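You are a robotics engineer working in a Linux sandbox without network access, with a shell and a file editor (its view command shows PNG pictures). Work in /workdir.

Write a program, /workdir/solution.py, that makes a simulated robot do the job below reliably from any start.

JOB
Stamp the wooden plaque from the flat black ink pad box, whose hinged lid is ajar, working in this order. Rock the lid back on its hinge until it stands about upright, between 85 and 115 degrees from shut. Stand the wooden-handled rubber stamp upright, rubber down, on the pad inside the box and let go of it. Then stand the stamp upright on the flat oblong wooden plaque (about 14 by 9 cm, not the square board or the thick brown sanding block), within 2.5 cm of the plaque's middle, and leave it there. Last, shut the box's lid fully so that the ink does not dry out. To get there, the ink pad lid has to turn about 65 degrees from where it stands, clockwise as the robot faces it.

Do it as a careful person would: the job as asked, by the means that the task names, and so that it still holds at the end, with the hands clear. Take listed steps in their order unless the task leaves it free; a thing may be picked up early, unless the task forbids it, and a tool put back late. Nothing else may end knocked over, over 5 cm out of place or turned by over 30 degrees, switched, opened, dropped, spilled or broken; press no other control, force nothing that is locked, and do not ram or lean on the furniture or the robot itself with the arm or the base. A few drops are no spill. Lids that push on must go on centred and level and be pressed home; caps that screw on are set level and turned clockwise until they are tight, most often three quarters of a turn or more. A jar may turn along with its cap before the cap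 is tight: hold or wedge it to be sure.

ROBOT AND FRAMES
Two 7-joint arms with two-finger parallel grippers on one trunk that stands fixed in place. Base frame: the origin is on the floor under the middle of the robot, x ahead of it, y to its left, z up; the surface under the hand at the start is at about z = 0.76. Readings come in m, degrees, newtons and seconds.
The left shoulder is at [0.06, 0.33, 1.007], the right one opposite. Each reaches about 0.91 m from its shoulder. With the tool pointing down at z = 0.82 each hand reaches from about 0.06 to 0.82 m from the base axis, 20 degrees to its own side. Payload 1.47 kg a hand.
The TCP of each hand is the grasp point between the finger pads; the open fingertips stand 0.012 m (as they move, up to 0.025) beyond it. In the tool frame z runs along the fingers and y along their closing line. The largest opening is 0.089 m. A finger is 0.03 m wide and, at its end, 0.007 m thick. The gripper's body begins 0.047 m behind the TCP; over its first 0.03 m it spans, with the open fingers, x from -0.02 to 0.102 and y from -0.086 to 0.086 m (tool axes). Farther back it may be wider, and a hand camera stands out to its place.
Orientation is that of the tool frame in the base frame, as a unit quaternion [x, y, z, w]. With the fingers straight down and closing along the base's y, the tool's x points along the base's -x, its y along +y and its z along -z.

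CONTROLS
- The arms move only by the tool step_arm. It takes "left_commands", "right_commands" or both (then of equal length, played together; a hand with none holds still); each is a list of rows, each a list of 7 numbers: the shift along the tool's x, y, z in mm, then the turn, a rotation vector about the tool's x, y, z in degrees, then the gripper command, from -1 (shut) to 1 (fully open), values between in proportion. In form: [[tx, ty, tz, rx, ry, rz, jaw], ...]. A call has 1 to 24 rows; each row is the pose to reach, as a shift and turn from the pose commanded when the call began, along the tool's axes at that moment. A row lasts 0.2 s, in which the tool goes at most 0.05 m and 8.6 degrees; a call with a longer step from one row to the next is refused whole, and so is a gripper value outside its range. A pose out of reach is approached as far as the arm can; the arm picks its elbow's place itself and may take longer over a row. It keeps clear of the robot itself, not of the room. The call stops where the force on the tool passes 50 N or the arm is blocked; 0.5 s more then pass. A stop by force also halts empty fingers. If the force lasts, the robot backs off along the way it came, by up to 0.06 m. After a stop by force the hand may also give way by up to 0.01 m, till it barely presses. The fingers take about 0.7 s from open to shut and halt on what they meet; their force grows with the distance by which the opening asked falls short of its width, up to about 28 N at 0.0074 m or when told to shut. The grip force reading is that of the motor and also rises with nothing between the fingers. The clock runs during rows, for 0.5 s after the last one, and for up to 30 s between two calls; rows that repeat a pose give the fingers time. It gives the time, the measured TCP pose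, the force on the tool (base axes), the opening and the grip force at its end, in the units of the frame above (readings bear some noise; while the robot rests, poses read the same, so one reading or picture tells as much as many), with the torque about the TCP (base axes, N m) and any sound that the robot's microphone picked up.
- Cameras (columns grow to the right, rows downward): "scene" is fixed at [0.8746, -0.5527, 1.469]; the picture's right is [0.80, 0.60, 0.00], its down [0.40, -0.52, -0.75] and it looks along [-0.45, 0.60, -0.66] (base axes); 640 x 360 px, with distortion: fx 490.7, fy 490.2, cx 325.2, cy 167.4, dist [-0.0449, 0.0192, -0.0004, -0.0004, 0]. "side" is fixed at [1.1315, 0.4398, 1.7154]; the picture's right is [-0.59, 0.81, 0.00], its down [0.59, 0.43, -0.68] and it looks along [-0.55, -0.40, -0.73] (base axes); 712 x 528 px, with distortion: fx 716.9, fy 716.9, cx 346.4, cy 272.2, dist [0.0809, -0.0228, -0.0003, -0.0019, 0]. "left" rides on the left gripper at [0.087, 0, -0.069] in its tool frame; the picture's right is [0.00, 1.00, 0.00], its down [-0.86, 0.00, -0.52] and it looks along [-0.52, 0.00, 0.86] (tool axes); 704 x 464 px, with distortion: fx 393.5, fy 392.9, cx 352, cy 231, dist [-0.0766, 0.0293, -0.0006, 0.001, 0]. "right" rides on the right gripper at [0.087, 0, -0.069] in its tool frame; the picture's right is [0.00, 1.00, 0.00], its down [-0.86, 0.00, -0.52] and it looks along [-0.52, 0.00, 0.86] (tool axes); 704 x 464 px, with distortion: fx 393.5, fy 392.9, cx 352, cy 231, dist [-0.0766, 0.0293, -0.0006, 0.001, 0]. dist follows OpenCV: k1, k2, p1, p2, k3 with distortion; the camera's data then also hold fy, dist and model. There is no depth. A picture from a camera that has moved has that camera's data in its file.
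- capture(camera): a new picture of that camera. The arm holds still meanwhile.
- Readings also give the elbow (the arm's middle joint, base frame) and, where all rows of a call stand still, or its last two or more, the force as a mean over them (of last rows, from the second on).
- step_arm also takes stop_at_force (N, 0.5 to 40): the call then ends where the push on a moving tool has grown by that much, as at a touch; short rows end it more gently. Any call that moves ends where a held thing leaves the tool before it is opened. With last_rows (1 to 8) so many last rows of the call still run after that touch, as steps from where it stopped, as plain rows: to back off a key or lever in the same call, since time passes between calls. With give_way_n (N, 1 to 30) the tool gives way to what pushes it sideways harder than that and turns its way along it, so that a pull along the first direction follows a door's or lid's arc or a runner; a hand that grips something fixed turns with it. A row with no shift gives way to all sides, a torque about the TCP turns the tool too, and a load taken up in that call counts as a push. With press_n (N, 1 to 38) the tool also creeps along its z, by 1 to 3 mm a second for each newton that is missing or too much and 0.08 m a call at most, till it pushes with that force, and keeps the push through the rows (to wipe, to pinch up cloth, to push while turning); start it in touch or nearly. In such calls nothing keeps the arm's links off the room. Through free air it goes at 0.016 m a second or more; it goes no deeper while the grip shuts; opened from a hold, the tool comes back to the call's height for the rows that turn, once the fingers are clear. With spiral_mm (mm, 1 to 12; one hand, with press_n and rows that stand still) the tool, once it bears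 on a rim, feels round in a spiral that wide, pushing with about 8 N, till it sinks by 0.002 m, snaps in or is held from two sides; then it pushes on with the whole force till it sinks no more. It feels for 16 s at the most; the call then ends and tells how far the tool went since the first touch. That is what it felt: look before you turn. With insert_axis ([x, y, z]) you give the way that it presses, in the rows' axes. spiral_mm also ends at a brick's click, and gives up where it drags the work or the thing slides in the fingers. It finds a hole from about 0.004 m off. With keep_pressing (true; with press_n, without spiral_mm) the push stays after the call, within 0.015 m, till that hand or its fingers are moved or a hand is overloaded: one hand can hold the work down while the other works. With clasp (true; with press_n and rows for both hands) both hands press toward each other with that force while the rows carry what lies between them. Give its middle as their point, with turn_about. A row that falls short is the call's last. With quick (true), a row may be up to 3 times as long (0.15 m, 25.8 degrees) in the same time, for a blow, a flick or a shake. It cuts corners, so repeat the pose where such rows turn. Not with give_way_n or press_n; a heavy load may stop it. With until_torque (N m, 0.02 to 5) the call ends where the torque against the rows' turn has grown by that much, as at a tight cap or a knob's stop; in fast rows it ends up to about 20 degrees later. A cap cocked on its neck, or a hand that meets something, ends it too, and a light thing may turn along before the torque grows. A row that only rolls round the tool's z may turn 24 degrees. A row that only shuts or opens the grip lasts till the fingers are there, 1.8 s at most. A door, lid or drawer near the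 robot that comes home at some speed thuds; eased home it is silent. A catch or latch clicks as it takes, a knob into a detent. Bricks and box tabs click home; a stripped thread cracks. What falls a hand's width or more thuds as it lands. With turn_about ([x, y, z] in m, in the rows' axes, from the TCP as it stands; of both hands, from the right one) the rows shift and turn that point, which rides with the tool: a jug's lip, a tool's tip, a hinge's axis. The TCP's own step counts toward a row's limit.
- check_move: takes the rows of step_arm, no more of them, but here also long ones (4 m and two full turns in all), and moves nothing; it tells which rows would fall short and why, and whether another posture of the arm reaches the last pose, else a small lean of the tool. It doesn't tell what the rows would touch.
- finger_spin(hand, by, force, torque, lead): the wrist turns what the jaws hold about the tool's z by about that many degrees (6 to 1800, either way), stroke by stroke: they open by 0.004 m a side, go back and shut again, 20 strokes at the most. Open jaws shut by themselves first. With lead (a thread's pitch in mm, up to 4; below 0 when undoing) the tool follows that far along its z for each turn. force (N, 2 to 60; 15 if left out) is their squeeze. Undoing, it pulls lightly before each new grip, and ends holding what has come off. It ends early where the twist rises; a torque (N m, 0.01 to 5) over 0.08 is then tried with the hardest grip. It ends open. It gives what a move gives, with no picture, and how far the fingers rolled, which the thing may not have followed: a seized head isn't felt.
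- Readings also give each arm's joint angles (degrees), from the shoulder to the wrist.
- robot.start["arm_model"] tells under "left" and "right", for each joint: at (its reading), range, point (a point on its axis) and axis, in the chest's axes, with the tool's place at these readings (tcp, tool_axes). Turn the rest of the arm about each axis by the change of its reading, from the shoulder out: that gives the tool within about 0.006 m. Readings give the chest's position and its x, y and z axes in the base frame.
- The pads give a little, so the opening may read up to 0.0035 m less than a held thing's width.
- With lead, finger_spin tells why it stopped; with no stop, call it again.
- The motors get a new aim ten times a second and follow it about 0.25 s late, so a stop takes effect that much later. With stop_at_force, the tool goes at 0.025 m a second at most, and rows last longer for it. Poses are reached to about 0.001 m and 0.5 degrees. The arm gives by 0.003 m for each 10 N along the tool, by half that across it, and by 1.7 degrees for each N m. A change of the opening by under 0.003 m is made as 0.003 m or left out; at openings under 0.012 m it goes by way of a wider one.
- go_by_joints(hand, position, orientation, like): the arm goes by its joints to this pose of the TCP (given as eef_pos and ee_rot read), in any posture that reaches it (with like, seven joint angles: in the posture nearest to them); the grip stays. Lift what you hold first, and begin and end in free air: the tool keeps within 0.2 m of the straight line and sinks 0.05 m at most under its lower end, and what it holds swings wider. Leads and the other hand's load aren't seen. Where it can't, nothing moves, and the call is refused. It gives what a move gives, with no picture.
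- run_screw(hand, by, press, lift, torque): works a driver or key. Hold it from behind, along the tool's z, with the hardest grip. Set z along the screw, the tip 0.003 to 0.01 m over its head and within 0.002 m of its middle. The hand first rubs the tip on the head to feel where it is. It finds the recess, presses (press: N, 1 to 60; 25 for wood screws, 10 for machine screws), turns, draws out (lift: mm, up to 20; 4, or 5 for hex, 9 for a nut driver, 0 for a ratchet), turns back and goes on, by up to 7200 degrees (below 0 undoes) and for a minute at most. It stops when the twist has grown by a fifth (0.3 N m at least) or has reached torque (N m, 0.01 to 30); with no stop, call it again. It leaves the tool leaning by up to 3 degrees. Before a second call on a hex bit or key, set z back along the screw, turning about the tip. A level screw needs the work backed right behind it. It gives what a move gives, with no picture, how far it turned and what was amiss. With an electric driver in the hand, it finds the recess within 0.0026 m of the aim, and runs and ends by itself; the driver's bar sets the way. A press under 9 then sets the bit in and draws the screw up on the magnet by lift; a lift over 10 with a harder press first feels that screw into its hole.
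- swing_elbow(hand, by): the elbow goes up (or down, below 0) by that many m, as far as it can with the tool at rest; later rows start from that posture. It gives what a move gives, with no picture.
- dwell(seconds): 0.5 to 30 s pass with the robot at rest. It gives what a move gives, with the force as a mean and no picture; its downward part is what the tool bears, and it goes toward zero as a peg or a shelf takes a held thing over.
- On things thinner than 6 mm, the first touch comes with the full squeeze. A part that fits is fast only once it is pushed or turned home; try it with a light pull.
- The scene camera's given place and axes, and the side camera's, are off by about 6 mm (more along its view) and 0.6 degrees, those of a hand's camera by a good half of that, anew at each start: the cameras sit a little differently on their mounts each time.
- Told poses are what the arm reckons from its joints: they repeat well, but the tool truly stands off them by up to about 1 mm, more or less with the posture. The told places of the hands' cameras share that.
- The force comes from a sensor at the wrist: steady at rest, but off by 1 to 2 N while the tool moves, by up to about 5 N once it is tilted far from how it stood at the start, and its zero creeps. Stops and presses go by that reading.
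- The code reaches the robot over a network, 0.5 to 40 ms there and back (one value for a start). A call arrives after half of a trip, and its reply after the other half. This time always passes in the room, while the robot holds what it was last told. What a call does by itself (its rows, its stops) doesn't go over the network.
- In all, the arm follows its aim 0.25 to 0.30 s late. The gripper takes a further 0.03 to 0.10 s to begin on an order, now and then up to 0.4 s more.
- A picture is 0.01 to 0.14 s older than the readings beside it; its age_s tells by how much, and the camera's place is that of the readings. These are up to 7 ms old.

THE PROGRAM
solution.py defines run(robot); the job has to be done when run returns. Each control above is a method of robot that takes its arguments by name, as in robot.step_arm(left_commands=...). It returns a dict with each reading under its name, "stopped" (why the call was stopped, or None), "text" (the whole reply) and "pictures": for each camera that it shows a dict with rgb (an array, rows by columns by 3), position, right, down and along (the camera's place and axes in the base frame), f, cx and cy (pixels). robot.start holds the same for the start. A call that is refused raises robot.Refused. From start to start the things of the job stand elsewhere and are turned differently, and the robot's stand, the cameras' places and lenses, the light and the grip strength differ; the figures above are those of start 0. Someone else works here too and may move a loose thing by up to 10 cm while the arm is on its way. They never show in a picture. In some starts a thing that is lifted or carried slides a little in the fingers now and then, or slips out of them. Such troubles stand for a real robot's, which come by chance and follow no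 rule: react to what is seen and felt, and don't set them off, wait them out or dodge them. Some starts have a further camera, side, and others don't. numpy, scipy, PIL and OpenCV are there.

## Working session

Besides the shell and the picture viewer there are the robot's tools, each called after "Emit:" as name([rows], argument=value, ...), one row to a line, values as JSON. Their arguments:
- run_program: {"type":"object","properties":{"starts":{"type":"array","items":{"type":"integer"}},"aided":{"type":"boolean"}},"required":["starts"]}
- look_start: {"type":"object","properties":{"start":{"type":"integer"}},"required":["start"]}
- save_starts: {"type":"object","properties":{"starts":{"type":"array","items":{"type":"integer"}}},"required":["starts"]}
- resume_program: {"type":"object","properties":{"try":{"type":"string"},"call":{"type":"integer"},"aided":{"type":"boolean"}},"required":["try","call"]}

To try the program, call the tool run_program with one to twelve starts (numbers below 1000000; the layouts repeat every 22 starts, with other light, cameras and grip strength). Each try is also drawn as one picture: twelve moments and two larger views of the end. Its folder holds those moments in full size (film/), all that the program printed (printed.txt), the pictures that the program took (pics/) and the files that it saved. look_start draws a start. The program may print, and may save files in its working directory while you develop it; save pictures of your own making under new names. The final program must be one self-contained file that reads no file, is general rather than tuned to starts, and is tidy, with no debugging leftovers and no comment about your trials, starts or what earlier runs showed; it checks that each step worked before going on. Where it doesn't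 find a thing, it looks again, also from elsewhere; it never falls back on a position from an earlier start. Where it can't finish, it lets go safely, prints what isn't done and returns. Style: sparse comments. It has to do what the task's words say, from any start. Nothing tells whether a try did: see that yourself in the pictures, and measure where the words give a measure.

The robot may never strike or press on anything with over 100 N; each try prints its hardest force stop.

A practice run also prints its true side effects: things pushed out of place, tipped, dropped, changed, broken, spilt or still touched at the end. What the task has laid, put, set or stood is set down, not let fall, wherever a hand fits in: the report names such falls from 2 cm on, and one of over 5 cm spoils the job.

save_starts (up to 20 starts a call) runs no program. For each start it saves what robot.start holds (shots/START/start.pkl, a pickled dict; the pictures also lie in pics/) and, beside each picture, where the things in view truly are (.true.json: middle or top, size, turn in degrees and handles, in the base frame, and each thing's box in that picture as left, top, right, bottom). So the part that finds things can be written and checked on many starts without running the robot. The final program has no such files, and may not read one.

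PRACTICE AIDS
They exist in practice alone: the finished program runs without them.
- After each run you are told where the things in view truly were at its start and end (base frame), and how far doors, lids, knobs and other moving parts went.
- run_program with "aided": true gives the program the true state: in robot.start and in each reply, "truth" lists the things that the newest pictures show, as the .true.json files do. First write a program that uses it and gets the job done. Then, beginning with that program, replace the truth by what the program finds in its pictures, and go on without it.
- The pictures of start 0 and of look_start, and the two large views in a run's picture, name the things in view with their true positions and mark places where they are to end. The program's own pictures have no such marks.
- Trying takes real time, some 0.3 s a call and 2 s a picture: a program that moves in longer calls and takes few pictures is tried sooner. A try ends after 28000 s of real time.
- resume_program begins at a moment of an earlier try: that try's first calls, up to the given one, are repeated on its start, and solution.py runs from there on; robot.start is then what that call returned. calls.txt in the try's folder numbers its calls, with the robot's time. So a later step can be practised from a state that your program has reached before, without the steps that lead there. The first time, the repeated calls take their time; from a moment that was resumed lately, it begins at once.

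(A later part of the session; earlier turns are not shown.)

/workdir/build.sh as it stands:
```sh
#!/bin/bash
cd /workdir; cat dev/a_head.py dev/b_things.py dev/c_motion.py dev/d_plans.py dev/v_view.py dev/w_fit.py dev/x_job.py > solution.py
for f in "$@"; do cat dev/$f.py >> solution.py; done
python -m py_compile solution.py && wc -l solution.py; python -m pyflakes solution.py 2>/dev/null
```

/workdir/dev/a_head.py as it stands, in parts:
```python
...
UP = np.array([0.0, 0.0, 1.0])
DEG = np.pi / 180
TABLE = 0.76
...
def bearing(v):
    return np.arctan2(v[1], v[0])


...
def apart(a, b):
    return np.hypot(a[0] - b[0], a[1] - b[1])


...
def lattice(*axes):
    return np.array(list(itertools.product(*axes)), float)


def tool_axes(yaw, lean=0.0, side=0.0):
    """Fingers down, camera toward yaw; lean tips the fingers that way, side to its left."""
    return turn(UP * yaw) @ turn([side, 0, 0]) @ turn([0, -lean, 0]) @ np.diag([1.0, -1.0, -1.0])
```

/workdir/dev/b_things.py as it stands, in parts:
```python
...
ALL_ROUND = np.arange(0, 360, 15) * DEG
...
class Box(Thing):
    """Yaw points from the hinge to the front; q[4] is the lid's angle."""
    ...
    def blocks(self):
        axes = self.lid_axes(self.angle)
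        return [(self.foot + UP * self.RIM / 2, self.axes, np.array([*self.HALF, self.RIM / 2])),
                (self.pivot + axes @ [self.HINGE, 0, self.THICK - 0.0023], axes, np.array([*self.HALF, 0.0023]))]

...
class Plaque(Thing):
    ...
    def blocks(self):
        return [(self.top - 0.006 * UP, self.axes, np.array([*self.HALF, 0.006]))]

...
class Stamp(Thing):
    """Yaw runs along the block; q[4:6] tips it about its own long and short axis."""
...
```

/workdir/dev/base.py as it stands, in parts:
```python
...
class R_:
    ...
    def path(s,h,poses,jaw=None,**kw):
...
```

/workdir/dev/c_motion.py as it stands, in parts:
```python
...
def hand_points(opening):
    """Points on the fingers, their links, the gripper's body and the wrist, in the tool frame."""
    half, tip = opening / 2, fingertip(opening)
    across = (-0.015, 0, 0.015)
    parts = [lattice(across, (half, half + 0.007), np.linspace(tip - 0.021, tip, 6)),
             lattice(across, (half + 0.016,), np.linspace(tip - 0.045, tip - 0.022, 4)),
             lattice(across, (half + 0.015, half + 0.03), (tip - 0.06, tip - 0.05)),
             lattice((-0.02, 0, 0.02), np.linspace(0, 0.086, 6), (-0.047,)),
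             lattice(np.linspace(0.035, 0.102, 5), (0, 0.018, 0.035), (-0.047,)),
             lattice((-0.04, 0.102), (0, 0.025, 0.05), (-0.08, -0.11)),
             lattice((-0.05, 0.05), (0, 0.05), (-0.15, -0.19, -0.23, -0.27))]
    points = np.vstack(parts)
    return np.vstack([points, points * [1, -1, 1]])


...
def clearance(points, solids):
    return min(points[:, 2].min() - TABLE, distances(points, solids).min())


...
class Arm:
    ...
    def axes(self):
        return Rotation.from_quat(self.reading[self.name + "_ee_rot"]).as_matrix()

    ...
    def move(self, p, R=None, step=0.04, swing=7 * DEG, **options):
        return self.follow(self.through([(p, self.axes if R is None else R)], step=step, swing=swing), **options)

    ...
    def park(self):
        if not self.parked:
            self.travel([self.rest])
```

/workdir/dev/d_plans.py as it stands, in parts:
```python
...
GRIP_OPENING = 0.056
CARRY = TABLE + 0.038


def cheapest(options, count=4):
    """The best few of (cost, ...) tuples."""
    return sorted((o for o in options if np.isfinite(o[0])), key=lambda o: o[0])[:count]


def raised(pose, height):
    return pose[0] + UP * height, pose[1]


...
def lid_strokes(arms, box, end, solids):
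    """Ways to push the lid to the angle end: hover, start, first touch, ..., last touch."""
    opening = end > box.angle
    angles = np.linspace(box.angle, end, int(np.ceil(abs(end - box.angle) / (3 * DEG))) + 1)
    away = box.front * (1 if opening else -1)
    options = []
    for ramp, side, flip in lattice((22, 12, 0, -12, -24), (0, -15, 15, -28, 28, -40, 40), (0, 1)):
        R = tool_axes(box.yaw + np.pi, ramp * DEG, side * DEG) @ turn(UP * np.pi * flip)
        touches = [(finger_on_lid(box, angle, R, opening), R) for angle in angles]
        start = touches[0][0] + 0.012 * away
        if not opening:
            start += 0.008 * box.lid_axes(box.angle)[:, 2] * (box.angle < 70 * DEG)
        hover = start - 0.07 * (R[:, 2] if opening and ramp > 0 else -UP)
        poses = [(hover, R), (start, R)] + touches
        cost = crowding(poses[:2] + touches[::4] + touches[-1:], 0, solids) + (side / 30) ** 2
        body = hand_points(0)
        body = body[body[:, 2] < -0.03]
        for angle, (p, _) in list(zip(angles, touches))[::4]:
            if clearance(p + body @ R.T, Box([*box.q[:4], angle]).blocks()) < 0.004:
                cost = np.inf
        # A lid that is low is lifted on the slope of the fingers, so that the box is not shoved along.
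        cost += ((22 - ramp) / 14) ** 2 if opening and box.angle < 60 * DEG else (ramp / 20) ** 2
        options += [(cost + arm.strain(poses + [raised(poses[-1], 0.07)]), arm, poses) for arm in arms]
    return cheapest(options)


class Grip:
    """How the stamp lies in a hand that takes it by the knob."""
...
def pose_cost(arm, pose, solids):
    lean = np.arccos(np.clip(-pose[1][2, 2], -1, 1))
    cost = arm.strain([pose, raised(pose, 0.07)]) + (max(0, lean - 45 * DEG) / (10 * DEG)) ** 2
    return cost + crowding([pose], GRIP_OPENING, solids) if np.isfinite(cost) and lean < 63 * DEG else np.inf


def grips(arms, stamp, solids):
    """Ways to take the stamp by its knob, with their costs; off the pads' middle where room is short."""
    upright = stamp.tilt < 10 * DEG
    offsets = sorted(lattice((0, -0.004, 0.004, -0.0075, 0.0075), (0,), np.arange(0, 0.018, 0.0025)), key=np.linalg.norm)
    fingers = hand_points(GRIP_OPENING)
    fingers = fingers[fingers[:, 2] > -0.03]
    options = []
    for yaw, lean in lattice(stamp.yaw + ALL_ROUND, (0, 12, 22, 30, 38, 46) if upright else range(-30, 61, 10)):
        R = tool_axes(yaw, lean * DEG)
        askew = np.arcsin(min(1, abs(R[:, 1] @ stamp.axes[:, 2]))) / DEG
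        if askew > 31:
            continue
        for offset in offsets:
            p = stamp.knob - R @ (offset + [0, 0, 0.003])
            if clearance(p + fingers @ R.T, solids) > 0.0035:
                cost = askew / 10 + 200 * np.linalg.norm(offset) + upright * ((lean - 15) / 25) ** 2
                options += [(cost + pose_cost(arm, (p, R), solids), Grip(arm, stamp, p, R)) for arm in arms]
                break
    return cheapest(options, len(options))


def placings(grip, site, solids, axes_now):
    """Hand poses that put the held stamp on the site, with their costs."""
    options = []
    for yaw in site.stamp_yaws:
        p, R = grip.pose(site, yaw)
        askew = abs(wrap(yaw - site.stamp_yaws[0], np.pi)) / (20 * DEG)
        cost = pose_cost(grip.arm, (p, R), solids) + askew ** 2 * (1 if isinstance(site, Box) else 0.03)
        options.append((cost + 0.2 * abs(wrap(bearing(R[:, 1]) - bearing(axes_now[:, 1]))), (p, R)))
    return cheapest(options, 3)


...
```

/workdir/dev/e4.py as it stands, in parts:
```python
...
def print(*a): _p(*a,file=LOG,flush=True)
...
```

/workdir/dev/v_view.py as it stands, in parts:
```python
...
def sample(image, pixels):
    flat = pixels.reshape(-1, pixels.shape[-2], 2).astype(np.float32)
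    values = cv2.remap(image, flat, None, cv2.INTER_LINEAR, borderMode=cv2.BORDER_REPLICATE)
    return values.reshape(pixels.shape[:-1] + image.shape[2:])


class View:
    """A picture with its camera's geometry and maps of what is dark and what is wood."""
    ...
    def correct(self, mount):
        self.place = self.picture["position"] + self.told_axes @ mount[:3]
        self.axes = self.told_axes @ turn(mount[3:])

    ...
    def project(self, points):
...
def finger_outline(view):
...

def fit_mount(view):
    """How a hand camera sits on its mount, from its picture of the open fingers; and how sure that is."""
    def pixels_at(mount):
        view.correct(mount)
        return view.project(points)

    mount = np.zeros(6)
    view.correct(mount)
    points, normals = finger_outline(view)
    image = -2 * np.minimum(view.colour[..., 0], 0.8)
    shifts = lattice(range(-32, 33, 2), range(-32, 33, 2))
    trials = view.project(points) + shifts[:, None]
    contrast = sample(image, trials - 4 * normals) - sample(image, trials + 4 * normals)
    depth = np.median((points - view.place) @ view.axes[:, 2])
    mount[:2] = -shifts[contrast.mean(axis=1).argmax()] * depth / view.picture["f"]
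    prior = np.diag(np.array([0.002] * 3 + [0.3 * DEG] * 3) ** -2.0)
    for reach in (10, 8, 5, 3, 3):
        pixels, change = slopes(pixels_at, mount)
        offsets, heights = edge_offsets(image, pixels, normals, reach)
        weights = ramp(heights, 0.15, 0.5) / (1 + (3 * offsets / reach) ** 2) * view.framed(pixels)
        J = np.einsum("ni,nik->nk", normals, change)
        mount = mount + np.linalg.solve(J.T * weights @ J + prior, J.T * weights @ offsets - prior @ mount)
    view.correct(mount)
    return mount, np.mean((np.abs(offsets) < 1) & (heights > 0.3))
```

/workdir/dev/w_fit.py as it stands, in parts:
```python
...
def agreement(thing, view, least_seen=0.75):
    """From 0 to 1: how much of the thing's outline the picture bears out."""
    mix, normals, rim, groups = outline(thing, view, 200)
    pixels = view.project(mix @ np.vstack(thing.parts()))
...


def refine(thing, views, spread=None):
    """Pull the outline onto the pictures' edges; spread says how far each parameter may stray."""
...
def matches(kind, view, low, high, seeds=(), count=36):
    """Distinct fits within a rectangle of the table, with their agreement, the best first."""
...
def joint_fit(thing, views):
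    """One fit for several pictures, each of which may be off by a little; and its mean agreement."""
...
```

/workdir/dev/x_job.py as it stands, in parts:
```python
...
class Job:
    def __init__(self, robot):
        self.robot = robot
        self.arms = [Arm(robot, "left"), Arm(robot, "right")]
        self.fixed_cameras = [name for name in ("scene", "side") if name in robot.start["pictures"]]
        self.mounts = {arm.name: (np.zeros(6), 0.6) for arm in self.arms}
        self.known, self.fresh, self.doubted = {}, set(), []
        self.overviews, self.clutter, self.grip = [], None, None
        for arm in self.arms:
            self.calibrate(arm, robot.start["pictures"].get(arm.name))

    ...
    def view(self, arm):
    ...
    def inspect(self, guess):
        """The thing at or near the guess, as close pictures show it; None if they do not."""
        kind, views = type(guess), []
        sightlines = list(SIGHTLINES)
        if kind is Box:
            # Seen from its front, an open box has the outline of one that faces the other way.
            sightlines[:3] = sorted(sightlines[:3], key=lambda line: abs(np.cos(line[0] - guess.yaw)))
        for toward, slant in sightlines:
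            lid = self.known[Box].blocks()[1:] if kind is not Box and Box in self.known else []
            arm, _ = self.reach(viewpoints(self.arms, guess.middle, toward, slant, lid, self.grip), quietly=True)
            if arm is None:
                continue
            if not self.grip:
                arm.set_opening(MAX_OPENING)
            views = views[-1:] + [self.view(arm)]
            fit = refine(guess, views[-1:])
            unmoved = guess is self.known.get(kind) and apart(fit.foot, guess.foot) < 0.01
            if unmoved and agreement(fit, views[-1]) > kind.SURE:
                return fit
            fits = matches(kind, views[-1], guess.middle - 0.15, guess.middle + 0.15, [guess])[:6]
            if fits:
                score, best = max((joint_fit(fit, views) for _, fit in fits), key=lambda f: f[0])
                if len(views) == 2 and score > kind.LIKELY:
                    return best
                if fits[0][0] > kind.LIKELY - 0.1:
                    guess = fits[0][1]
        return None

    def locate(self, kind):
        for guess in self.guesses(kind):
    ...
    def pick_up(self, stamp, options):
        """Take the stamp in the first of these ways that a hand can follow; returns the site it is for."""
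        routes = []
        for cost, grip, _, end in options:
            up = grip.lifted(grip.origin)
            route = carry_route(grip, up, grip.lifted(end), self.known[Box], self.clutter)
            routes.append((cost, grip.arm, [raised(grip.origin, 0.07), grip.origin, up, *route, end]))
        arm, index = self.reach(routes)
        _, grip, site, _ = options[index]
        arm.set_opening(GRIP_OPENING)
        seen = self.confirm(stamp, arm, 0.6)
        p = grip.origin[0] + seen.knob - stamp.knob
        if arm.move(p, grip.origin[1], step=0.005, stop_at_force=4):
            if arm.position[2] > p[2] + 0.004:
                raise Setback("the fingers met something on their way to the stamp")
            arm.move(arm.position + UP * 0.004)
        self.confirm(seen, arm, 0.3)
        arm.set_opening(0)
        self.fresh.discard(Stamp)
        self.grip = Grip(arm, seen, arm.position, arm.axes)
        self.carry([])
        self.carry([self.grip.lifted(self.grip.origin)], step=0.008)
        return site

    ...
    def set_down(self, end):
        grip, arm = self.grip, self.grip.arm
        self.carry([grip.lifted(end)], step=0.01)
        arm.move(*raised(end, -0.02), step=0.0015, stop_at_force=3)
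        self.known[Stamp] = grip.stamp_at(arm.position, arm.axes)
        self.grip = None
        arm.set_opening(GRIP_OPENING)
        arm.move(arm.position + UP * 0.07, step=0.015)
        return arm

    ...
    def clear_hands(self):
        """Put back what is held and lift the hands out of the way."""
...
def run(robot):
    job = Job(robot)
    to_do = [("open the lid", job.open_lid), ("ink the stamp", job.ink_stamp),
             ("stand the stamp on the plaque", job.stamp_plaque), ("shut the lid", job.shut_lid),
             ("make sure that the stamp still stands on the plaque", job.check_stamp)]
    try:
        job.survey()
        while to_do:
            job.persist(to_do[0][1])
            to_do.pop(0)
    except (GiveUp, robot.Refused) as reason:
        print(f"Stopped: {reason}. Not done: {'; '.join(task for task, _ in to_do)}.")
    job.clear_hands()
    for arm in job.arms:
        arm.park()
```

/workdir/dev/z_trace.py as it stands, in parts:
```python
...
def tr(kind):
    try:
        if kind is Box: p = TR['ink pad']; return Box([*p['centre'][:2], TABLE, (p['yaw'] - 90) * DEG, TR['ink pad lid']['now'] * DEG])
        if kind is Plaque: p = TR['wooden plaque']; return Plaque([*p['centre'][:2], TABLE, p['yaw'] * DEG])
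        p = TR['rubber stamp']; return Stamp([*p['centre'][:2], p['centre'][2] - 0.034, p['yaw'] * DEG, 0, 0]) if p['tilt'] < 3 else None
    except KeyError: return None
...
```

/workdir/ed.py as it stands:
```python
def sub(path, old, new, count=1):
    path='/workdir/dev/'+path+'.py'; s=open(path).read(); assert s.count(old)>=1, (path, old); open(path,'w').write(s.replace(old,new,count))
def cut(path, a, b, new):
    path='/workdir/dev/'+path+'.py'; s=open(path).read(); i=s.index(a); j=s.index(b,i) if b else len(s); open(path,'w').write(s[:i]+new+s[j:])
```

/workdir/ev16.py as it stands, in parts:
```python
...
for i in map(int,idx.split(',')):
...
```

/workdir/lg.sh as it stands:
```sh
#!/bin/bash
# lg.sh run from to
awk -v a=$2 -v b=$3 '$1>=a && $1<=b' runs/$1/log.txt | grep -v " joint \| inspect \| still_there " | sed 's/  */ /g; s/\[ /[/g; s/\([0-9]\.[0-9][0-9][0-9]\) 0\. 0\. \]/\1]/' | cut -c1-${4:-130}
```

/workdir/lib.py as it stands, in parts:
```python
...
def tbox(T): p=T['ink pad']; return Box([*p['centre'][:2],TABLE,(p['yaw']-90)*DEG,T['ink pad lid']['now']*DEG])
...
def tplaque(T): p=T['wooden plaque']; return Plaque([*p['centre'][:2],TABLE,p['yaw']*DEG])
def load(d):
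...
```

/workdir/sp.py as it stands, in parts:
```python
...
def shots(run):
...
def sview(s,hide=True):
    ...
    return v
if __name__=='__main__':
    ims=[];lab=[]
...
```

```bash
cd /workdir; cp -r dev dev_bak2; python - <<'E'
from ed import *
sub('c_motion','across = (-0.015, 0, 0.015)','across = np.linspace(-0.015, 0.015, 5)')
sub('c_motion','lattice((-0.02, 0, 0.02), np.linspace(0, 0.086, 6), (-0.047,))','lattice(np.linspace(-0.02, 0.02, 5), np.linspace(0, 0.086, 7), (-0.047,))')
cut('d_plans','def grips(','def placings(','''def grips(arms, stamp, solids):
    """Ways to take the stamp by its knob, with their costs; off the pads' middle where room is short."""
    upright = stamp.tilt < 10 * DEG
    offsets = lattice((0, -0.004, 0.004, -0.0075, 0.0075), (0,), np.arange(0, 0.018, 0.0025))
    fingers = hand_points(GRIP_OPENING)
    fingers = fingers[fingers[:, 2] > -0.045]
    obstacles = solids + stamp.blocks()[:1]
    descent = np.arange(0.008, HOVER, 0.008)[:, None, None] * UP
    options = []
    for yaw, lean in lattice(stamp.yaw + ALL_ROUND, (0, 12, 22, 30, 38, 46) if upright else range(-30, 61, 10)):
        R = tool_axes(yaw, lean * DEG)
        askew = np.arcsin(min(1, abs(R[:, 1] @ stamp.axes[:, 2]))) / DEG
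        if askew > 31:
            continue
        for offset in sorted(offsets, key=np.linalg.norm):
            p = stamp.knob - R @ (offset + [0, 0, 0.003])
            points = p + fingers @ R.T
            if clearance(points, obstacles) > 0.0035 and clearance(np.vstack(points + descent), obstacles) > 0.0035:
                cost = askew / 10 + 200 * np.linalg.norm(offset) + upright * ((lean - 15) / 25) ** 2
                options += [(cost + pose_cost(arm, (p, R), solids), Grip(arm, stamp, p, R)) for arm in arms]
                break
    return cheapest(options, len(options))


''')
sub('d_plans','CARRY = TABLE + 0.038\n','HOVER = 0.07\nCARRY = TABLE + 0.038\n')
sub('d_plans','start - 0.07 * (R','start - HOVER * (R')
sub('d_plans','raised(poses[-1], 0.07)','raised(poses[-1], HOVER)')
sub('d_plans','raised(pose, 0.07)','raised(pose, HOVER)')
sub('x_job','raised(grip.origin, 0.07)','raised(grip.origin, HOVER)')
sub('x_job','arm.move(arm.position + UP * 0.07, step=0.015)','arm.move(arm.position + UP * HOVER, step=0.015)')
E
cat > rp4.py <<'E'
src=open('sp.py').read(); exec(src[:src.index("if __name__")])
ln=lambda R:np.degrees(np.arccos(-R[2,2]))*np.sign(R[2,0])
D=lambda q:[*q[:3],*np.radians(q[3:])]
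for n,st,box,pl in [(139,[0.756,0.018,0.795,138.589,108.815,1.094],[0.751,-0.287,0.76,246.948,98.806],[0.747,-0.028,0.76,0.211]),
  (139,[0.753,0.031,0.789,90.169,100.445,32.276],[0.751,-0.287,0.76,246.948,98.806],[0.747,-0.028,0.76,0.211]),
  (142,[0.463,-0.369,0.782,6.699,35.016,0.502],[0.464,-0.366,0.76,96.791,98.845],None),
  (142,[0.463,-0.369,0.784,6.699,48,0.502],[0.464,-0.366,0.76,96.791,113],None),
  (147,[0.531,0.084,0.788,253.119,66.242,0.829],[0.513,0.09,0.76,343.475,99.282],None),
  (147,[0.6,0.2,0.76,253.119,0,0],[0.513,0.0,0.76,343.475,99.282],None)]:
    class R: start=pickle.load(open(f'shots/{n%22}/start.pkl','rb'))
    arms=[Arm(R,'left'),Arm(R,'right')]
    st=Stamp(D(st)); box=Box(D(box)); solids=box.blocks()+(Plaque(D(pl)).blocks() if pl else []); t0=time.time()
    G=grips(arms,st,solids); print(n,len(G),'%.1fs'%(time.time()-t0))
    for c,g in G[:4]: print('   %.1f %s lean %.0f yaw %.0f'%(c,g.arm.name,ln(g.origin[1]),bearing(g.origin[1][:,0])/DEG-bearing(st.axes[:,2])/DEG),np.int32((st.knob-g.origin[0])@g.origin[1]*1e3))
E
python rp4.py
```

```text
139 3 0.3s
   7.4 right lean 40 yaw -1 [-7  0 13]
   8.1 right lean 50 yaw -1 [-7  0 12]
   11.4 right lean 60 yaw -1 [-7  0 10]
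139 0 0.3s
142 15 0.5s
   5.7 right lean 40 yaw -1 [ 7  0 20]
   5.9 left lean 50 yaw -1 [ 7  0 20]
   5.9 right lean 50 yaw -1 [ 7  0 20]
   5.9 right lean 30 yaw -1 [ 7  0 20]
142 18 0.2s
   3.7 right lean 20 yaw 179 [-7  0  3]
   4.0 right lean -20 yaw -1 [7 0 3]
   4.9 right lean -10 yaw -1 [ 7  0 15]
   5.1 right lean 10 yaw 179 [-7  0 15]
147 0 0.2s
147 156 0.1s
   0.0 left lean 12 yaw -92 [0 0 3]
   0.0 left lean 12 yaw -77 [0 0 3]
   0.0 left lean 12 yaw -62 [0 0 3]
   0.0 left lean 12 yaw -47 [0 0 3]
```

```bash
cd /workdir; ./lg.sh 012_start143 1 62 170 | grep -v "pic \|locate" | head -60; echo; ./lg.sh 010_start113 10 45 170 | grep -v "pic \|locate\|matches"; echo;  ./lg.sh 012_start148 50 95 170 | grep -v "pic \|locate"
```

```text
 10 15 open_lid
 10 15 candidates Box[0.436 0.098 0.76 160.477 39.238]~5mm Box[0.927 0.228 0.76 95.095 65.42 ]~504mm Box[0.728 -0.533 0.76 294.204 0. ]~667mm
 15 52 matches (0.901 Box[0.435 0.097 0.76 159.964 34.8 ]~2mm) (0.635 Box[0.439 0.095 0.76 339.889 34.271]~42mm)
 20 65 matches (0.614 Box[0.433 0.098 0.76 158.677 34.231]~6mm) (0.441 Box[0.339 -0.013 0.76 89.519 109.128]~176mm)
 20 65 -> Box[0.434 0.097 0.76 159.305 33.167]~5mm
 20 65 -> Box[0.434 0.097 0.76 159.305 33.167]~5mm
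 20 65 push_lid Box[0.434 0.097 0.76 159.305 33.167]~5mm 1.745
 24 75 agree 0.59 Box[0.441 0.098 0.76 159.585 33.167]~5mm
 24 75 -> Box[0.441 0.098 0.76 159.585 33.167]~5mm
 26 77 MOVED ink pad [0.437, 0.097, 0.767] -110.0 [0.488, 0.147, 0.767] -112.0
 27 80 agree 0.06 Box[0.441 0.097 0.76 162.603 33.167]~70mm
 27 80 -> None
 27 80 !! Setback the ink pad box is no longer where it was
 27 80 clear_hands
 29 83 open_lid
 33 89 agree 0.04 Box[0.438 0.101 0.76 168.679 33.278]~69mm
 33 89 matches (0.712 Box[0.487 0.15 0.76 157.638 38.642]~5mm) (0.704 Box[0.486 0.15 0.76 157.533 55.84 ]~26mm)
 37 96 matches (0.743 Box[0.486 0.15 0.76 156.757 34.526]~5mm) (0.485 Box[0.356 0.241 0.76 179.853 98.358]~177mm)
 40 104 matches (0.868 Box[0.487 0.147 0.76 337.327 9.656]~14mm) (0.793 Box[0.487 0.147 0.76 337.271 49.821]~31mm)
 40 104 -> Box[0.487 0.149 0.76 337.381 8.977]~14mm
 40 104 -> Box[0.487 0.149 0.76 337.381 8.977]~14mm
 40 104 push_lid Box[0.487 0.149 0.76 337.381 8.977]~14mm 1.745
 46 117 agree 0.45 Box[0.487 0.147 0.76 337.859 8.977]~13mm
 46 117 -> Box[0.487 0.147 0.76 337.859 8.977]~13mm
 49 122 agree 0.62 Box[0.487 0.147 0.76 337.755 8.977]~13mm
 49 122 -> Box[0.487 0.147 0.76 337.755 8.977]~13mm
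 50 122 MOVED ink pad [0.488, 0.147, 0.767] -112.0 [0.482, 0.149, 0.767] -113.0
 52 131 -> left
 57 138 agree 0.50 Box[0.485 0.148 0.76 337.491 82.183]~29mm
 57 138 matches (0.997 Box[0.48 0.15 0.76 157.442 33.54 ]~3mm) (0.792 Box[0.48 0.15 0.76 157.404 39.656]~7mm)
 60 145 matches (0.882 Box[0.48 0.151 0.76 157.328 33.001]~3mm) (0.638 Box[0.482 0.155 0.76 337.4 23.138]~32mm)
 60 145 -> Box[0.48 0.15 0.76 157.307 33.144]~3mm
 60 145 -> Box[0.48 0.15 0.76 157.307 33.144]~3mm
 60 145 !! Setback the lid does not stand upright
 60 145 clear_hands

 10 16 open_lid
 10 16 candidates Box[0.431 -0.202 0.76 80.457 34.256]~2mm Box[0.817 0.274 0.76 274.092 13.748]~620mm Box[0.838 -0.601 0.76 276.807 0.348]~566mm
 13 38 check left hand would fall short: row 13, 14, 15 (row 13: the arm would meet the other arm; short by 0.023 m and 1.0 degrees; no clear posture reaches the last pos
 14 38 REFUSED go_by_joints it found no way there; nothing moved
 21 49 -> Box[0.43 -0.202 0.76 80.517 33.958]~2mm
 21 49 -> Box[0.43 -0.202 0.76 80.517 33.958]~2mm
 21 49 push_lid Box[0.43 -0.202 0.76 80.517 33.958]~2mm 1.745
 25 56 agree 0.87 Box[0.43 -0.2 0.76 80.698 33.958]~3mm
 25 56 -> Box[0.43 -0.2 0.76 80.698 33.958]~3mm
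 28 61 agree 0.96 Box[0.43 -0.2 0.76 80.61 33.958]~3mm
 28 61 -> Box[0.43 -0.2 0.76 80.61 33.958]~3mm
 31 67 -> left
 35 70 REFUSED go_by_joints it found no way there; nothing moved
 37 71 check left hand would fall short: row 15, 16, 17, 18 (row 15: the arm would meet the robot's body; short by 0.009 m and 7.0 degrees; another posture of the arm rea
 39 75 by joints left
 43 78 agree 0.75 Box[0.43 -0.202 0.76 80.536 77.298]~14mm

 52 145 agree 0.74 Stamp[0.667 0.184 0.76 90.344 -0. -0. ]~0mm
 52 145 -> Stamp[0.667 0.184 0.76 90.344]~0mm
 54 149 agree 0.91 Stamp[0.668 0.184 0.761 90.456 -0. -0. ]~1mm
 54 149 -> Stamp[0.668 0.184 0.76 90.456]~1mm
 56 152 carried left [0.666 0.184 0.859] lean 12 legs 1 opening 0.0264
 56 152 -> Box[0.626 -0.02 0.76 97.092 98.08 ]~2mm
 56 152 bring_over Box[0.626 -0.02 0.76 97.092 98.08 ]~2mm
 58 152 TILT 0 21 [0.634, -0.01, 0.817]
 58 158 carried left [0.626 -0.02 0.858] lean 12 legs 2 opening 0.0256
 59 158 agree 0.59 Box[0.626 -0.02 0.76 96.815 98.08 ]~3mm
 59 158 -> Box[0.626 -0.02 0.76 96.815 98.08 ]~3mm
 59 158 -> (Box[0.626 -0.02 0.76 96.815 98.08 ]~3mm ([0.626 -0.019 0.835] .))
 59 158 set_down ([0.626 -0.019 0.835] .)
 60 158 carried left [0.625 -0.019 0.858] lean 12 legs 1 opening 0.0256
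 61 160 stopped stopped in row 4 (left hand): the force on the tool changed by as much [0.626 -0.019 0.857]
 62 160 TILT 20 7 [0.642, -0.008, 0.811]
 63 161 TILT 7 0 [0.646, -0.007, 0.808]
 63 163 -> left
 64 163 agree 0.84 Box[0.626 -0.021 0.76 96.849 98.08 ]~2mm
 64 163 agree 0.17 Stamp[0.627 -0.02 0.795 5.538 -1.114 -2.549]~33mm
 68 169 agree 0.15 Stamp[0.626 -0.02 0.796 16.671 -0.856 2.551]~33mm
 68 169 matches (0.892 Stamp[0.645 -0.006 0.778 15.376 0.066 -0.657]~5mm) (0.746 Stamp[0.648 -0.005 0.769 15.154 0.978 2.159]~7mm)
 71 178 matches (0.886 Stamp[0.646 -0.005 0.777 14.785 1.399 0.252]~4mm) (0.808 Stamp[0.646 -0.007 0.772 15.081 2.508 0.45 ]~4mm)
 71 178 -> Stamp[0.646 -0.006 0.776 14.964 0.547 0.158]~2mm
 71 178 -> Stamp[0.646 -0.006 0.774 14.964]~1mm
 71 178 !! Setback the stamp does not stand in the middle of the ink pad box
 71 178 clear_hands
 73 184 open_lid
 77 189 agree 1.00 Box[0.626 -0.02 0.76 96.981 98.311]~2mm
 77 189 -> Box[0.626 -0.02 0.76 96.981 98.311]~2mm
 77 189 -> Box[0.626 -0.02 0.76 96.981 98.311]~2mm
 77 189 stand_stamp_on Box
 81 191 agree 0.84 Stamp[0.645 -0.007 0.777 15.505 -0.077 -0.322]~4mm
 81 191 -> Stamp[0.645 -0.007 0.777 15.505 -0.077 -0.322]~4mm
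 81 191 -> Stamp[0.645 -0.007 0.774 15.505]~1mm
 81 191 pick_up Stamp[0.645 -0.007 0.774 15.505]~1mm .
 84 195 by joints left
 88 198 agree 0.88 Stamp[0.646 -0.008 0.776 15.013 -0. -0. ]~2mm
 88 198 -> Stamp[0.646 -0.008 0.774 15.013]~1mm
 90 202 agree 0.91 Stamp[0.646 -0.008 0.775 15.423 -0. -0. ]~2mm
 90 202 -> Stamp[0.646 -0.008 0.774 15.423]~2mm
 92 205 carried left [0.646 -0.008 0.859] lean 12 legs 1 opening 0.0264
 92 205 -> Box[0.626 -0.02 0.76 96.981 98.311]~2mm
 92 205 bring_over Box[0.626 -0.02 0.76 96.981 98.311]~2mm
 94 206 carried left [0.626 -0.02 0.86 ] lean 12 legs 1 opening 0.0264
 95 206 agree 0.64 Box[0.626 -0.019 0.76 96.781 98.311]~3mm
 95 206 -> Box[0.626 -0.019 0.76 96.781 98.311]~3mm
 95 206 -> (Box[0.626 -0.019 0.76 96.781 98.311]~3mm ([0.626 -0.019 0.835] .))
 95 206 set_down ([0.626 -0.019 0.835] .)
```

```bash
cd /workdir; grep "pic " runs/012_start143/log.txt | awk '$1>=14 && $1<=41' | tr '\n' ' '; python ev16.py 012_start143:5,8,9,10
```

```text
 15    52     pic 4 left  20    65     pic 5 right  24    75    pic 6 right  27    80    pic 7 right  33    89     pic 8 right  37    96     pic 9 right  40   104     pic 10 right 
```

View /workdir/m.png

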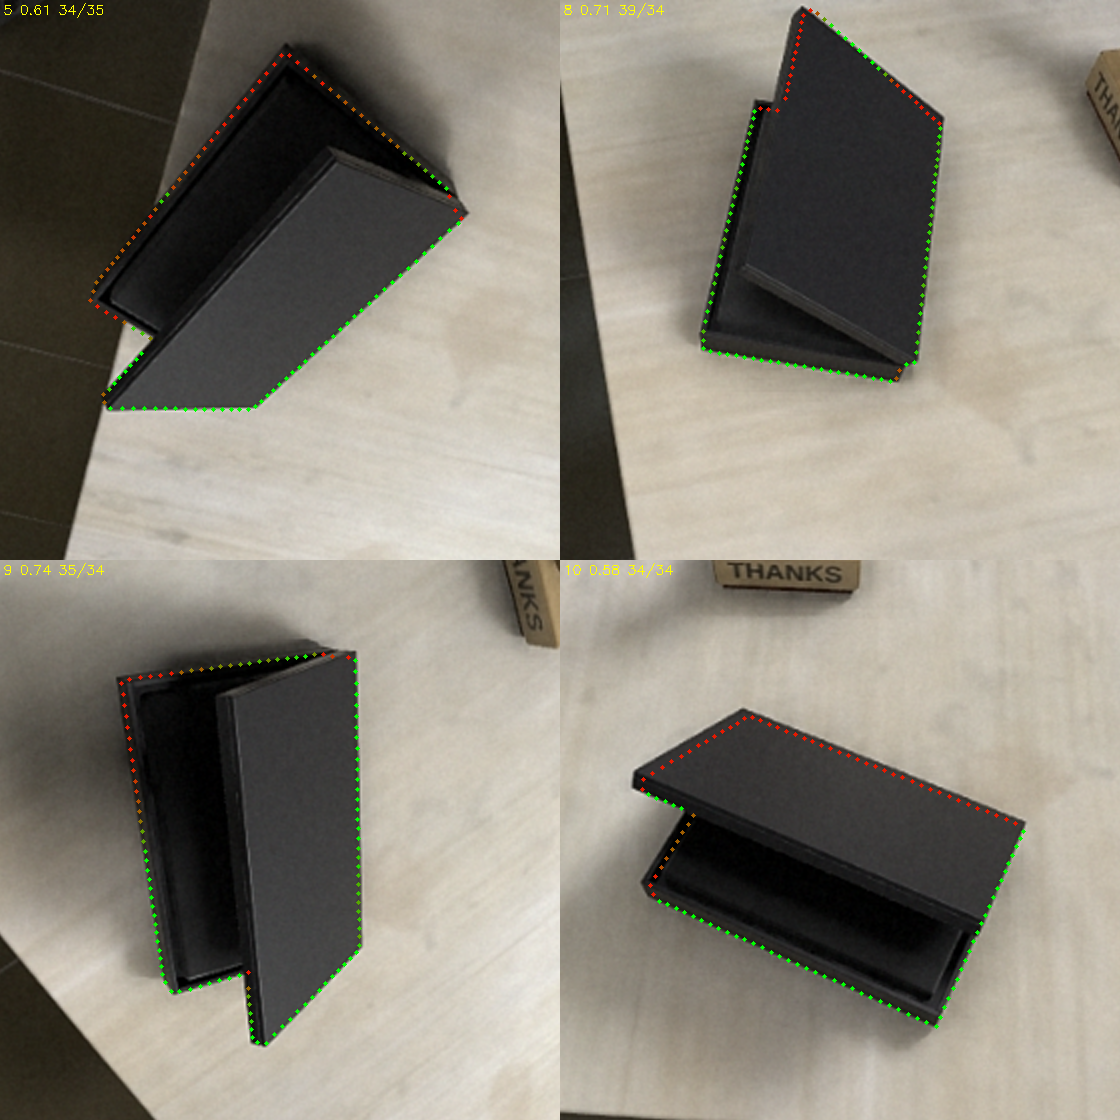

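```bash
cd /workdir; grep -h mounts runs/01[012]*/log.txt | awk '{print $5,$7}' | tr '\n' ';' | sed 's/np.float64//g'; cat > ev17.py <<'E'
src=open('sp.py').read(); exec(src[:src.index("if __name__")])
S=shots(sys.argv[1]); f=lambda m:np.r_[m[:3]*1e3,m[3:]/DEG]
for i,s in enumerate(S[:int(sys.argv[2])]):
    if s['opening'] and s['opening']>.088:
        v=sview(s); m,q=fit_mount(v); print(i,s['cam'],'used',f(s['mount']),'fit',f(m),'%.2f'%q)
E
python ev17.py 012_start143 16
```

```text
(0.98), (0.88)};(0.94), (1.0)};(0.76), (0.97)};(1.0), (0.64)};(0.99), (0.95)};(0.96), (0.99)};(0.98), (0.77)};0.6, (0.97)};(0.99), (0.98)};(0.97), (0.95)};(0.99), (0.95)};(0.99), (0.89)};(1.0), (1.0)};(0.89), (0.97)};(0.96), (0.86)};(0.96), (0.85)};(0.95), (0.98)};(0.99), (0.98)};(0.98), (1.0)};(0.99), (0.83)};(1.0), (0.94)};(0.98), (1.0)};(0.99), (0.82)};(1.0), 0.6};(0.96), (1.0)};(0.96), (1.0)};(0.96), (0.95)};(0.97), (1.0)};0 left used [ 1.44  0.69 -1.89 -0.06  0.55 -0.07] fit [ 1.53  0.74 -1.98 -0.04  0.49 -0.11] 0.87
1 right used [0. 0. 0. 0. 0. 0.] fit [ 4.5  -0.71 -0.42 -0.2  -0.17 -0.1 ] 0.37
4 left used [ 1.44  0.69 -1.89 -0.06  0.55 -0.07] fit [ 1.59  0.7  -1.88 -0.11  0.48 -0.04] 0.70
5 right used [0. 0. 0. 0. 0. 0.] fit [ 0.96  0.13  5.71 -0.26 -0.08 -0.35] 0.58
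6 right used [0. 0. 0. 0. 0. 0.] fit [ 1.97 -2.94 -2.96 -0.03 -0.05 -0.16] 0.06
8 right used [0. 0. 0. 0. 0. 0.] fit [ 0.67  0.18  4.79 -0.14 -0.13 -0.38] 0.49
9 right used [0. 0. 0. 0. 0. 0.] fit [ 0.76  0.32  5.23 -0.08 -0.05 -0.35] 0.44
10 right used [0. 0. 0. 0. 0. 0.] fit [-0.81 -0.17  1.98  0.02 -0.07 -0.21] 0.23
11 left used [ 1.44  0.69 -1.89 -0.06  0.55 -0.07] fit [ 2.1   0.35 -1.85 -0.23  0.24 -0.11] 0.77
13 left used [ 1.44  0.69 -1.89 -0.06  0.55 -0.07] fit [ 1.64  0.82 -2.22 -0.03  0.47 -0.01] 0.84
14 left used [ 1.44  0.69 -1.89 -0.06  0.55 -0.07] fit [ 1.94  0.5  -2.24 -0.21  0.35 -0.04] 0.50
15 left used [ 1.44  0.69 -1.89 -0.06  0.55 -0.07] fit [ 1.69  0.75 -2.15 -0.05  0.45 -0.02] 0.85
```

```bash
cd /workdir; cat > ev18.py <<'E'
src=open('sp.py').read(); exec(src[:src.index("if __name__")])
f=lambda m:np.r_[m[:3]*1e3,m[3:]/DEG]
import os
if not os.path.exists('mounts.pkl'):
    D={}
    for d in sorted(glob.glob('runs/01[012]_*')):
        S=shots(d[5:])
        for c in('left','right'): D[d[5:]+c]=[s['pic'] for s in S if s['cam']==c and s['opening']>.088][:4]
    pickle.dump(D,open('mounts.pkl','wb'))
D=pickle.load(open('mounts.pkl','rb')); Q=[]; t0=time.time()
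for k,pics in D.items():
    r=[]
    for p in pics:
        p=dict(p); p['rgb']=cv2.imdecode(p['rgb'],1); r.append(fit_mount(View(p)))
    if not r: continue
    m,q=max(r,key=lambda x:x[1]); Q.append([q,np.mean([x[1] for x in r]),*f(m)])
    if q<.85 or abs(m[2])>.004: print(k,f(m),np.array([x[1] for x in r]))
Q=np.array(Q); print(len(Q),Q.mean(0),Q.std(0),time.time()-t0)
E
python ev18.py
```

```text
010_start115left [ 2.73 -0.44  5.14  0.02  0.34 -0.14] [0.58 0.45 0.67 0.77]
010_start115right [ 0.29  3.37 -4.21 -0.34 -0.06  0.05] [0.69 0.69 0.81 1.  ]
010_start116left [ 0.36 -1.64  6.96 -0.22  0.41 -0.27] [0.71 0.58 0.76 0.35]
010_start118left [-1.01  3.09 -4.86 -0.1  -0.14  0.12] [0.5  0.26 0.61 0.64]
010_start118right [ 0.57 -1.94 -8.3   0.32  0.07 -0.38] [0.47 0.24 0.64 0.55]
010_start119right [ 0.65  1.84  4.4  -0.44  0.12  0.03] [0.33 0.85 0.88 0.54]
010_start121right [-0.96  0.53 -0.84 -0.17 -0.28 -0.2 ] [0.67 0.67 0.04 0.5 ]
010_start122right [ 0.14  2.24 -7.33  0.02  0.11 -0.11] [0.63 0.56 0.53 0.47]
010_start123left [ 0.04  0.7   6.48 -0.13  0.06 -0.44] [0.39 0.54]
010_start124right [ 0.4  -0.46  1.81  0.05  0.09 -0.05] [0.51 0.17 0.57]
010_start127right [ 1.19  1.43  7.44 -0.68  0.12 -0.21] [0.4  0.9  0.39 0.32]
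010_start128right [-5.    0.84  0.89  0.08 -0.74 -0.02] [0.63 0.31 0.38 0.41]
011_start131left [ 0.81  1.54  4.35 -0.33  0.03  0.05] [0.75 0.78 0.83 0.39]
011_start131right [ 1.68 -3.27 -4.97  0.45  0.4   0.21] [0.37 0.46 0.72 0.94]
011_start132left [-3.02 -3.02 -3.86  0.41 -0.41  0.44] [0.77 0.2  0.55 0.63]
011_start132right [ 0.68  1.24 -1.27  0.02  0.25  0.1 ] [0.73 0.73]
011_start133left [-0.95 -2.23 -0.4   0.28 -0.05 -0.21] [0.8  0.67 0.59 0.66]
011_start133right [ 1.72  0.07 -6.43 -0.08  0.21 -0.18] [0.42 0.59 0.38 0.55]
011_start134left [ 0.43 -2.58 -5.27  0.47 -0.17 -0.26] [0.98 0.97 0.44 0.65]
011_start139right [-1.2   1.72 -4.02 -0.02  0.03 -0.18] [0.88 1.   0.91 1.  ]
011_start142right [ 5.07  1.32  2.15 -0.08  1.    0.17] [0.71 0.51 0.73 0.78]
012_start131left [ 0.32  1.09  4.42 -0.57  0.24  0.03] [0.74 0.78 1.   0.39]
012_start131right [ 1.64 -3.28 -4.94  0.44  0.4   0.2 ] [0.38 0.75 0.72 0.94]
012_start139right [-1.28  1.75 -4.04 -0.03  0.03 -0.22] [0.88 1.   0.89 1.  ]
012_start142left [ 0.17 -0.08  2.59 -0.15 -0.04  0.15] [0.8  0.74 0.61 0.46]
012_start142right [ 5.84  0.81  2.6  -0.38  0.73  0.29] [0.7  0.5  0.73 0.38]
012_start143right [ 0.96  0.13  5.71 -0.26 -0.08 -0.35] [0.37 0.58 0.06 0.49]
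012_start147left [-0.04 -0.4  -5.78  0.29 -0.12 -0.15] [0.36 0.2  0.51 0.96]
012_start147right [-2.24  1.69 -0.63 -0.09 -0.22 -0.3 ] [0.62 0.5  0.49 0.63]
012_start150left [ 2.36  0.04  2.38 -0.19  0.48 -0.24] [0.83 0.5  0.08 0.37]
012_start150right [-0.35  2.4  -4.33 -0.19 -0.02  0.17] [0.46 0.54 0.43 0.36]
56 [ 0.86  0.69  0.15  0.39 -0.37 -0.06  0.05 -0.02] [0.15 0.17 1.74 1.86 3.71 0.27 0.31 0.21] 6.001705646514893
```

```bash
cd /workdir; python - <<'E'
from ed import *
cut('v_view','    mount = np.zeros(6)\n    view.correct(mount)','    for reach in (10','''    def best_shift(forward):
        trials = pixels_at(np.array([0, 0, forward, 0, 0, 0])) + shifts[:, None]
        contrast = (sample(image, trials - 3 * normals) - sample(image, trials + 3 * normals)).mean(axis=1)
        depth = np.median((points - view.place) @ view.axes[:, 2])
        return contrast.max(), [*(-shifts[contrast.argmax()] * depth / view.picture["f"]), forward, 0, 0, 0]

    view.correct(np.zeros(6))
    points, normals = finger_outline(view)
    image = -2 * np.minimum(view.colour[..., 0], 0.8)
    shifts = lattice(range(-36, 37, 2), range(-36, 37, 2))
    mount = np.array(max(map(best_shift, np.arange(-0.012, 0.013, 0.002)))[1])
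    prior = np.diag(np.array([0.0025, 0.0025, 0.006] + [0.4 * DEG] * 3) ** -2.0)
''')
sub('v_view','for reach in (10, 8, 5, 3, 3):','for reach in (8, 6, 4, 3, 3, 3):')
E
python ev18.py
```

```text
010_start115left [ 2.11 -1.02  5.36 -0.35  0.63 -0.21] [0.58 0.82 0.71 0.77]
010_start115right [ 0.33  3.33 -4.2  -0.36 -0.07  0.06] [0.69 0.69 0.81 1.  ]
010_start116left [ 0.32 -2.05  7.18 -0.47  0.36 -0.36] [0.75 0.81 0.78 0.95]
010_start118left [-1.34  3.54 -4.92  0.03 -0.03  0.12] [0.87 0.43 0.62 0.64]
010_start118right [ 0.53 -1.34 -8.66  0.69  0.09 -0.37] [0.91 0.44 0.72 1.  ]
010_start119right [ 0.54  1.37  4.58 -0.73  0.18 -0.  ] [0.7  0.85 0.88 0.98]
010_start121right [-0.86  0.46 -0.81 -0.21 -0.32 -0.19] [0.67 0.66 0.05 0.5 ]
010_start122right [ 0.76  3.02 -8.06  0.31 -0.02  0.15] [0.78 1.   0.99 0.97]
010_start123left [-0.44  0.29  8.85 -0.64 -0.19 -0.46] [0.97 0.67]
010_start124right [ 0.35 -0.5   1.85  0.03  0.12 -0.05] [0.51 0.18 0.57]
010_start126left [-0.81  2.8  -4.01 -0.17 -0.11  0.12] [0.68 0.97 1.   0.9 ]
010_start127right [ 0.96  0.92  7.78 -0.97  0.24 -0.22] [0.74 0.92 0.97 0.89]
010_start128right [-4.62  0.82  0.85  0.07 -0.9   0.02] [0.64 0.31 0.39 0.36]
011_start131left [-0.18  1.17  4.45 -0.53  0.48  0.03] [0.75 0.78 0.84 0.9 ]
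011_start131right [ 1.55 -2.91 -5.15  0.65  0.46  0.2 ] [0.74 0.76 0.73 0.94]
011_start132left [-2.7  -2.63 -4.04  0.62 -0.54  0.48] [0.79 0.17 0.56 0.62]
011_start132right [ 0.58  1.3  -1.31  0.06  0.29  0.08] [0.73 0.73]
011_start133left [-0.98 -2.08 -0.47  0.36 -0.04 -0.22] [0.8  0.67 0.59 0.66]
011_start133right [ 1.33  0.85 -6.72  0.33  0.36 -0.23] [0.81 0.6  0.88 0.61]
011_start134left [ 0.48 -2.21 -5.46  0.67 -0.19 -0.26] [0.98 0.97 0.92 0.64]
011_start139right [-1.26  1.82 -4.07  0.03  0.05 -0.19] [0.86 1.   0.9  1.  ]
011_start142right [ 4.63  1.13  2.19 -0.19  1.19  0.13] [0.72 0.53 0.75 0.83]
012_start131left [ 0.18  0.73  4.6  -0.79  0.3   0.01] [0.74 0.78 1.   0.91]
012_start131right [ 1.5  -2.92 -5.12  0.64  0.46  0.18] [0.76 0.75 0.73 0.94]
012_start139right [-1.34  1.86 -4.1   0.03  0.06 -0.23] [0.86 1.   0.9  1.  ]
012_start142left [ 0.18 -0.26  2.67 -0.26 -0.04  0.16] [0.8  0.74 0.61 0.45]
012_start142right [ 5.53  0.43  2.72 -0.59  0.87  0.27] [0.71 0.51 0.74 0.4 ]
012_start143right [ 1.25  0.24  5.91 -0.26 -0.12 -0.24] [0.6  0.57 0.08 0.49]
012_start147left [-0.01 -0.11 -5.92  0.45 -0.14 -0.15] [0.44 0.19 0.75 0.97]
012_start147right [-2.19  1.67 -0.63 -0.1  -0.24 -0.3 ] [0.62 0.5  0.49 0.63]
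012_start150left [ 2.11 -0.14  2.46 -0.3   0.58 -0.27] [0.83 0.5  0.1  0.37]
012_start150right [-0.42  2.86 -4.78  0.   -0.09  0.04] [0.9  0.49 0.43 0.38]
56 [ 0.9   0.75  0.09  0.4  -0.34 -0.07  0.07 -0.03] [0.12 0.15 1.62 1.8  3.93 0.4  0.37 0.22] 12.716216087341309
```

```bash
cd /workdir; cat > ev19.py <<'E'
src=open('sp.py').read(); exec(src[:src.index("if __name__")])
import os
if not os.path.exists('boxes.pkl'):
    B={}
    for d in sorted(glob.glob('runs/01[012]_*')):
        S=shots(d[5:])
        for c in('left','right'):
            L=[]
            for s in S:
                if s['cam']==c and s['opening']>.088 and len(L)<3:
                    v=sview(s)
                    for t in (tbox(s['truth']),tplaque(s['truth'])) if 'wooden plaque' in s['truth'] and 'ink pad' in s['truth'] else ():
                        if np.linalg.norm(t.foot-v.place)<.36 and np.abs(v.project(t.middle)-[352,200]).max()<120: L.append((s['pic'],type(t).__name__,t.q))
            B[d[5:]+c]=L
    pickle.dump(B,open('boxes.pkl','wb'))
B=pickle.load(open('boxes.pkl','rb')); D=pickle.load(open('mounts.pkl','rb'))
dec=lambda p:dict(p,rgb=cv2.imdecode(p['rgb'],1))
text=open('dev/v_view.py').read(); text=text[text.index('def fit_mount'):]
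for name,pr in [('none',None),('a','[0.0025, 0.0025, 0.006] + [0.4 * DEG] * 3'),('b','[0.002, 0.002, 0.006] + [0.3 * DEG] * 3'),('c','[0.002, 0.002, 0.01] + [0.2 * DEG] * 3'),('d','[0.002, 0.002, 0.01] + [0.1 * DEG] * 3')]:
    if pr: exec(text.replace('[0.0025, 0.0025, 0.006] + [0.4 * DEG] * 3',pr))
    R=[];Q=[]
    for k,pics in D.items():
        if not B[k] or not pics: continue
        m,q=max((fit_mount(View(dec(p))) for p in pics),key=lambda x:x[1]) if pr else (np.zeros(6),0); Q.append(q)
        for p,kind,tq in B[k]:
            v=View(dec(p),m,.089); t=globals()[kind](tq); f=refine(t,[v]); R.append([agreement(f,v),apart(f.foot,t.foot)*1e3])
    R=np.array(R); print(name,len(R),'q %.2f agree %.3f p10 %.2f  err %.2f p90 %.2f max %.1f'%(np.mean(Q),R[:,0].mean(),np.percentile(R[:,0],10),R[:,1].mean(),np.percentile(R[:,1],90),R[:,1].max()),flush=True)
E
python ev19.py
```

```text
none 149 q 0.00 agree 0.804 p10 0.62  err 3.62 p90 6.55 max 10.8
a 149 q 0.91 agree 0.907 p10 0.76  err 1.89 p90 2.98 max 4.2
b 149 q 0.91 agree 0.909 p10 0.77  err 1.74 p90 2.70 max 4.1
c 149 q 0.90 agree 0.911 p10 0.78  err 1.60 p90 2.70 max 4.1
d 149 q 0.88 agree 0.910 p10 0.79  err 1.57 p90 2.64 max 4.1
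```

```bash
cd /workdir; python - <<'E'
from ed import *
sub('v_view','[0.0025, 0.0025, 0.006] + [0.4 * DEG] * 3','[0.002, 0.002, 0.01] + [0.2 * DEG] * 3')
sub('x_job','(np.zeros(6), 0.6)','(np.zeros(6), 0.45)')
sub('x_job','kind, views = type(guess), []','kind, views, fits = type(guess), [], []')
cut('x_job','            fits = matches(kind, views[-1]','        return None\n\n    def locate','''            earlier = fits[:2]
            fits = matches(kind, views[-1], guess.middle - 0.15, guess.middle + 0.15, [guess])[:6]
            if fits:
                score, best = max((joint_fit(fit, views) for _, fit in fits + earlier), key=lambda f: f[0])
                # Against a dark floor the lid's edges are faint; less evidence will do where the box is known to be.
                expected = kind is Box and Box in self.known and apart(best.foot, self.known[Box].foot) < 0.01
                if len(views) == 2 and score > kind.LIKELY - 0.08 * expected:
                    return best
                if fits[0][0] > kind.LIKELY - 0.1:
                    guess = fits[0][1]
''')
cut('x_job','    except (GiveUp, robot.Refused) as reason:',None,'''    except (GiveUp, robot.Refused) as reason:
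        print(f"Stopped: {reason}. Not done: {'; '.join(task for task, _ in to_do)}.")
    job.clear_hands()
    for arm in job.arms:
        arm.park()
''')
E
./build.sh z_trace
```

```text
1392 solution.py
```

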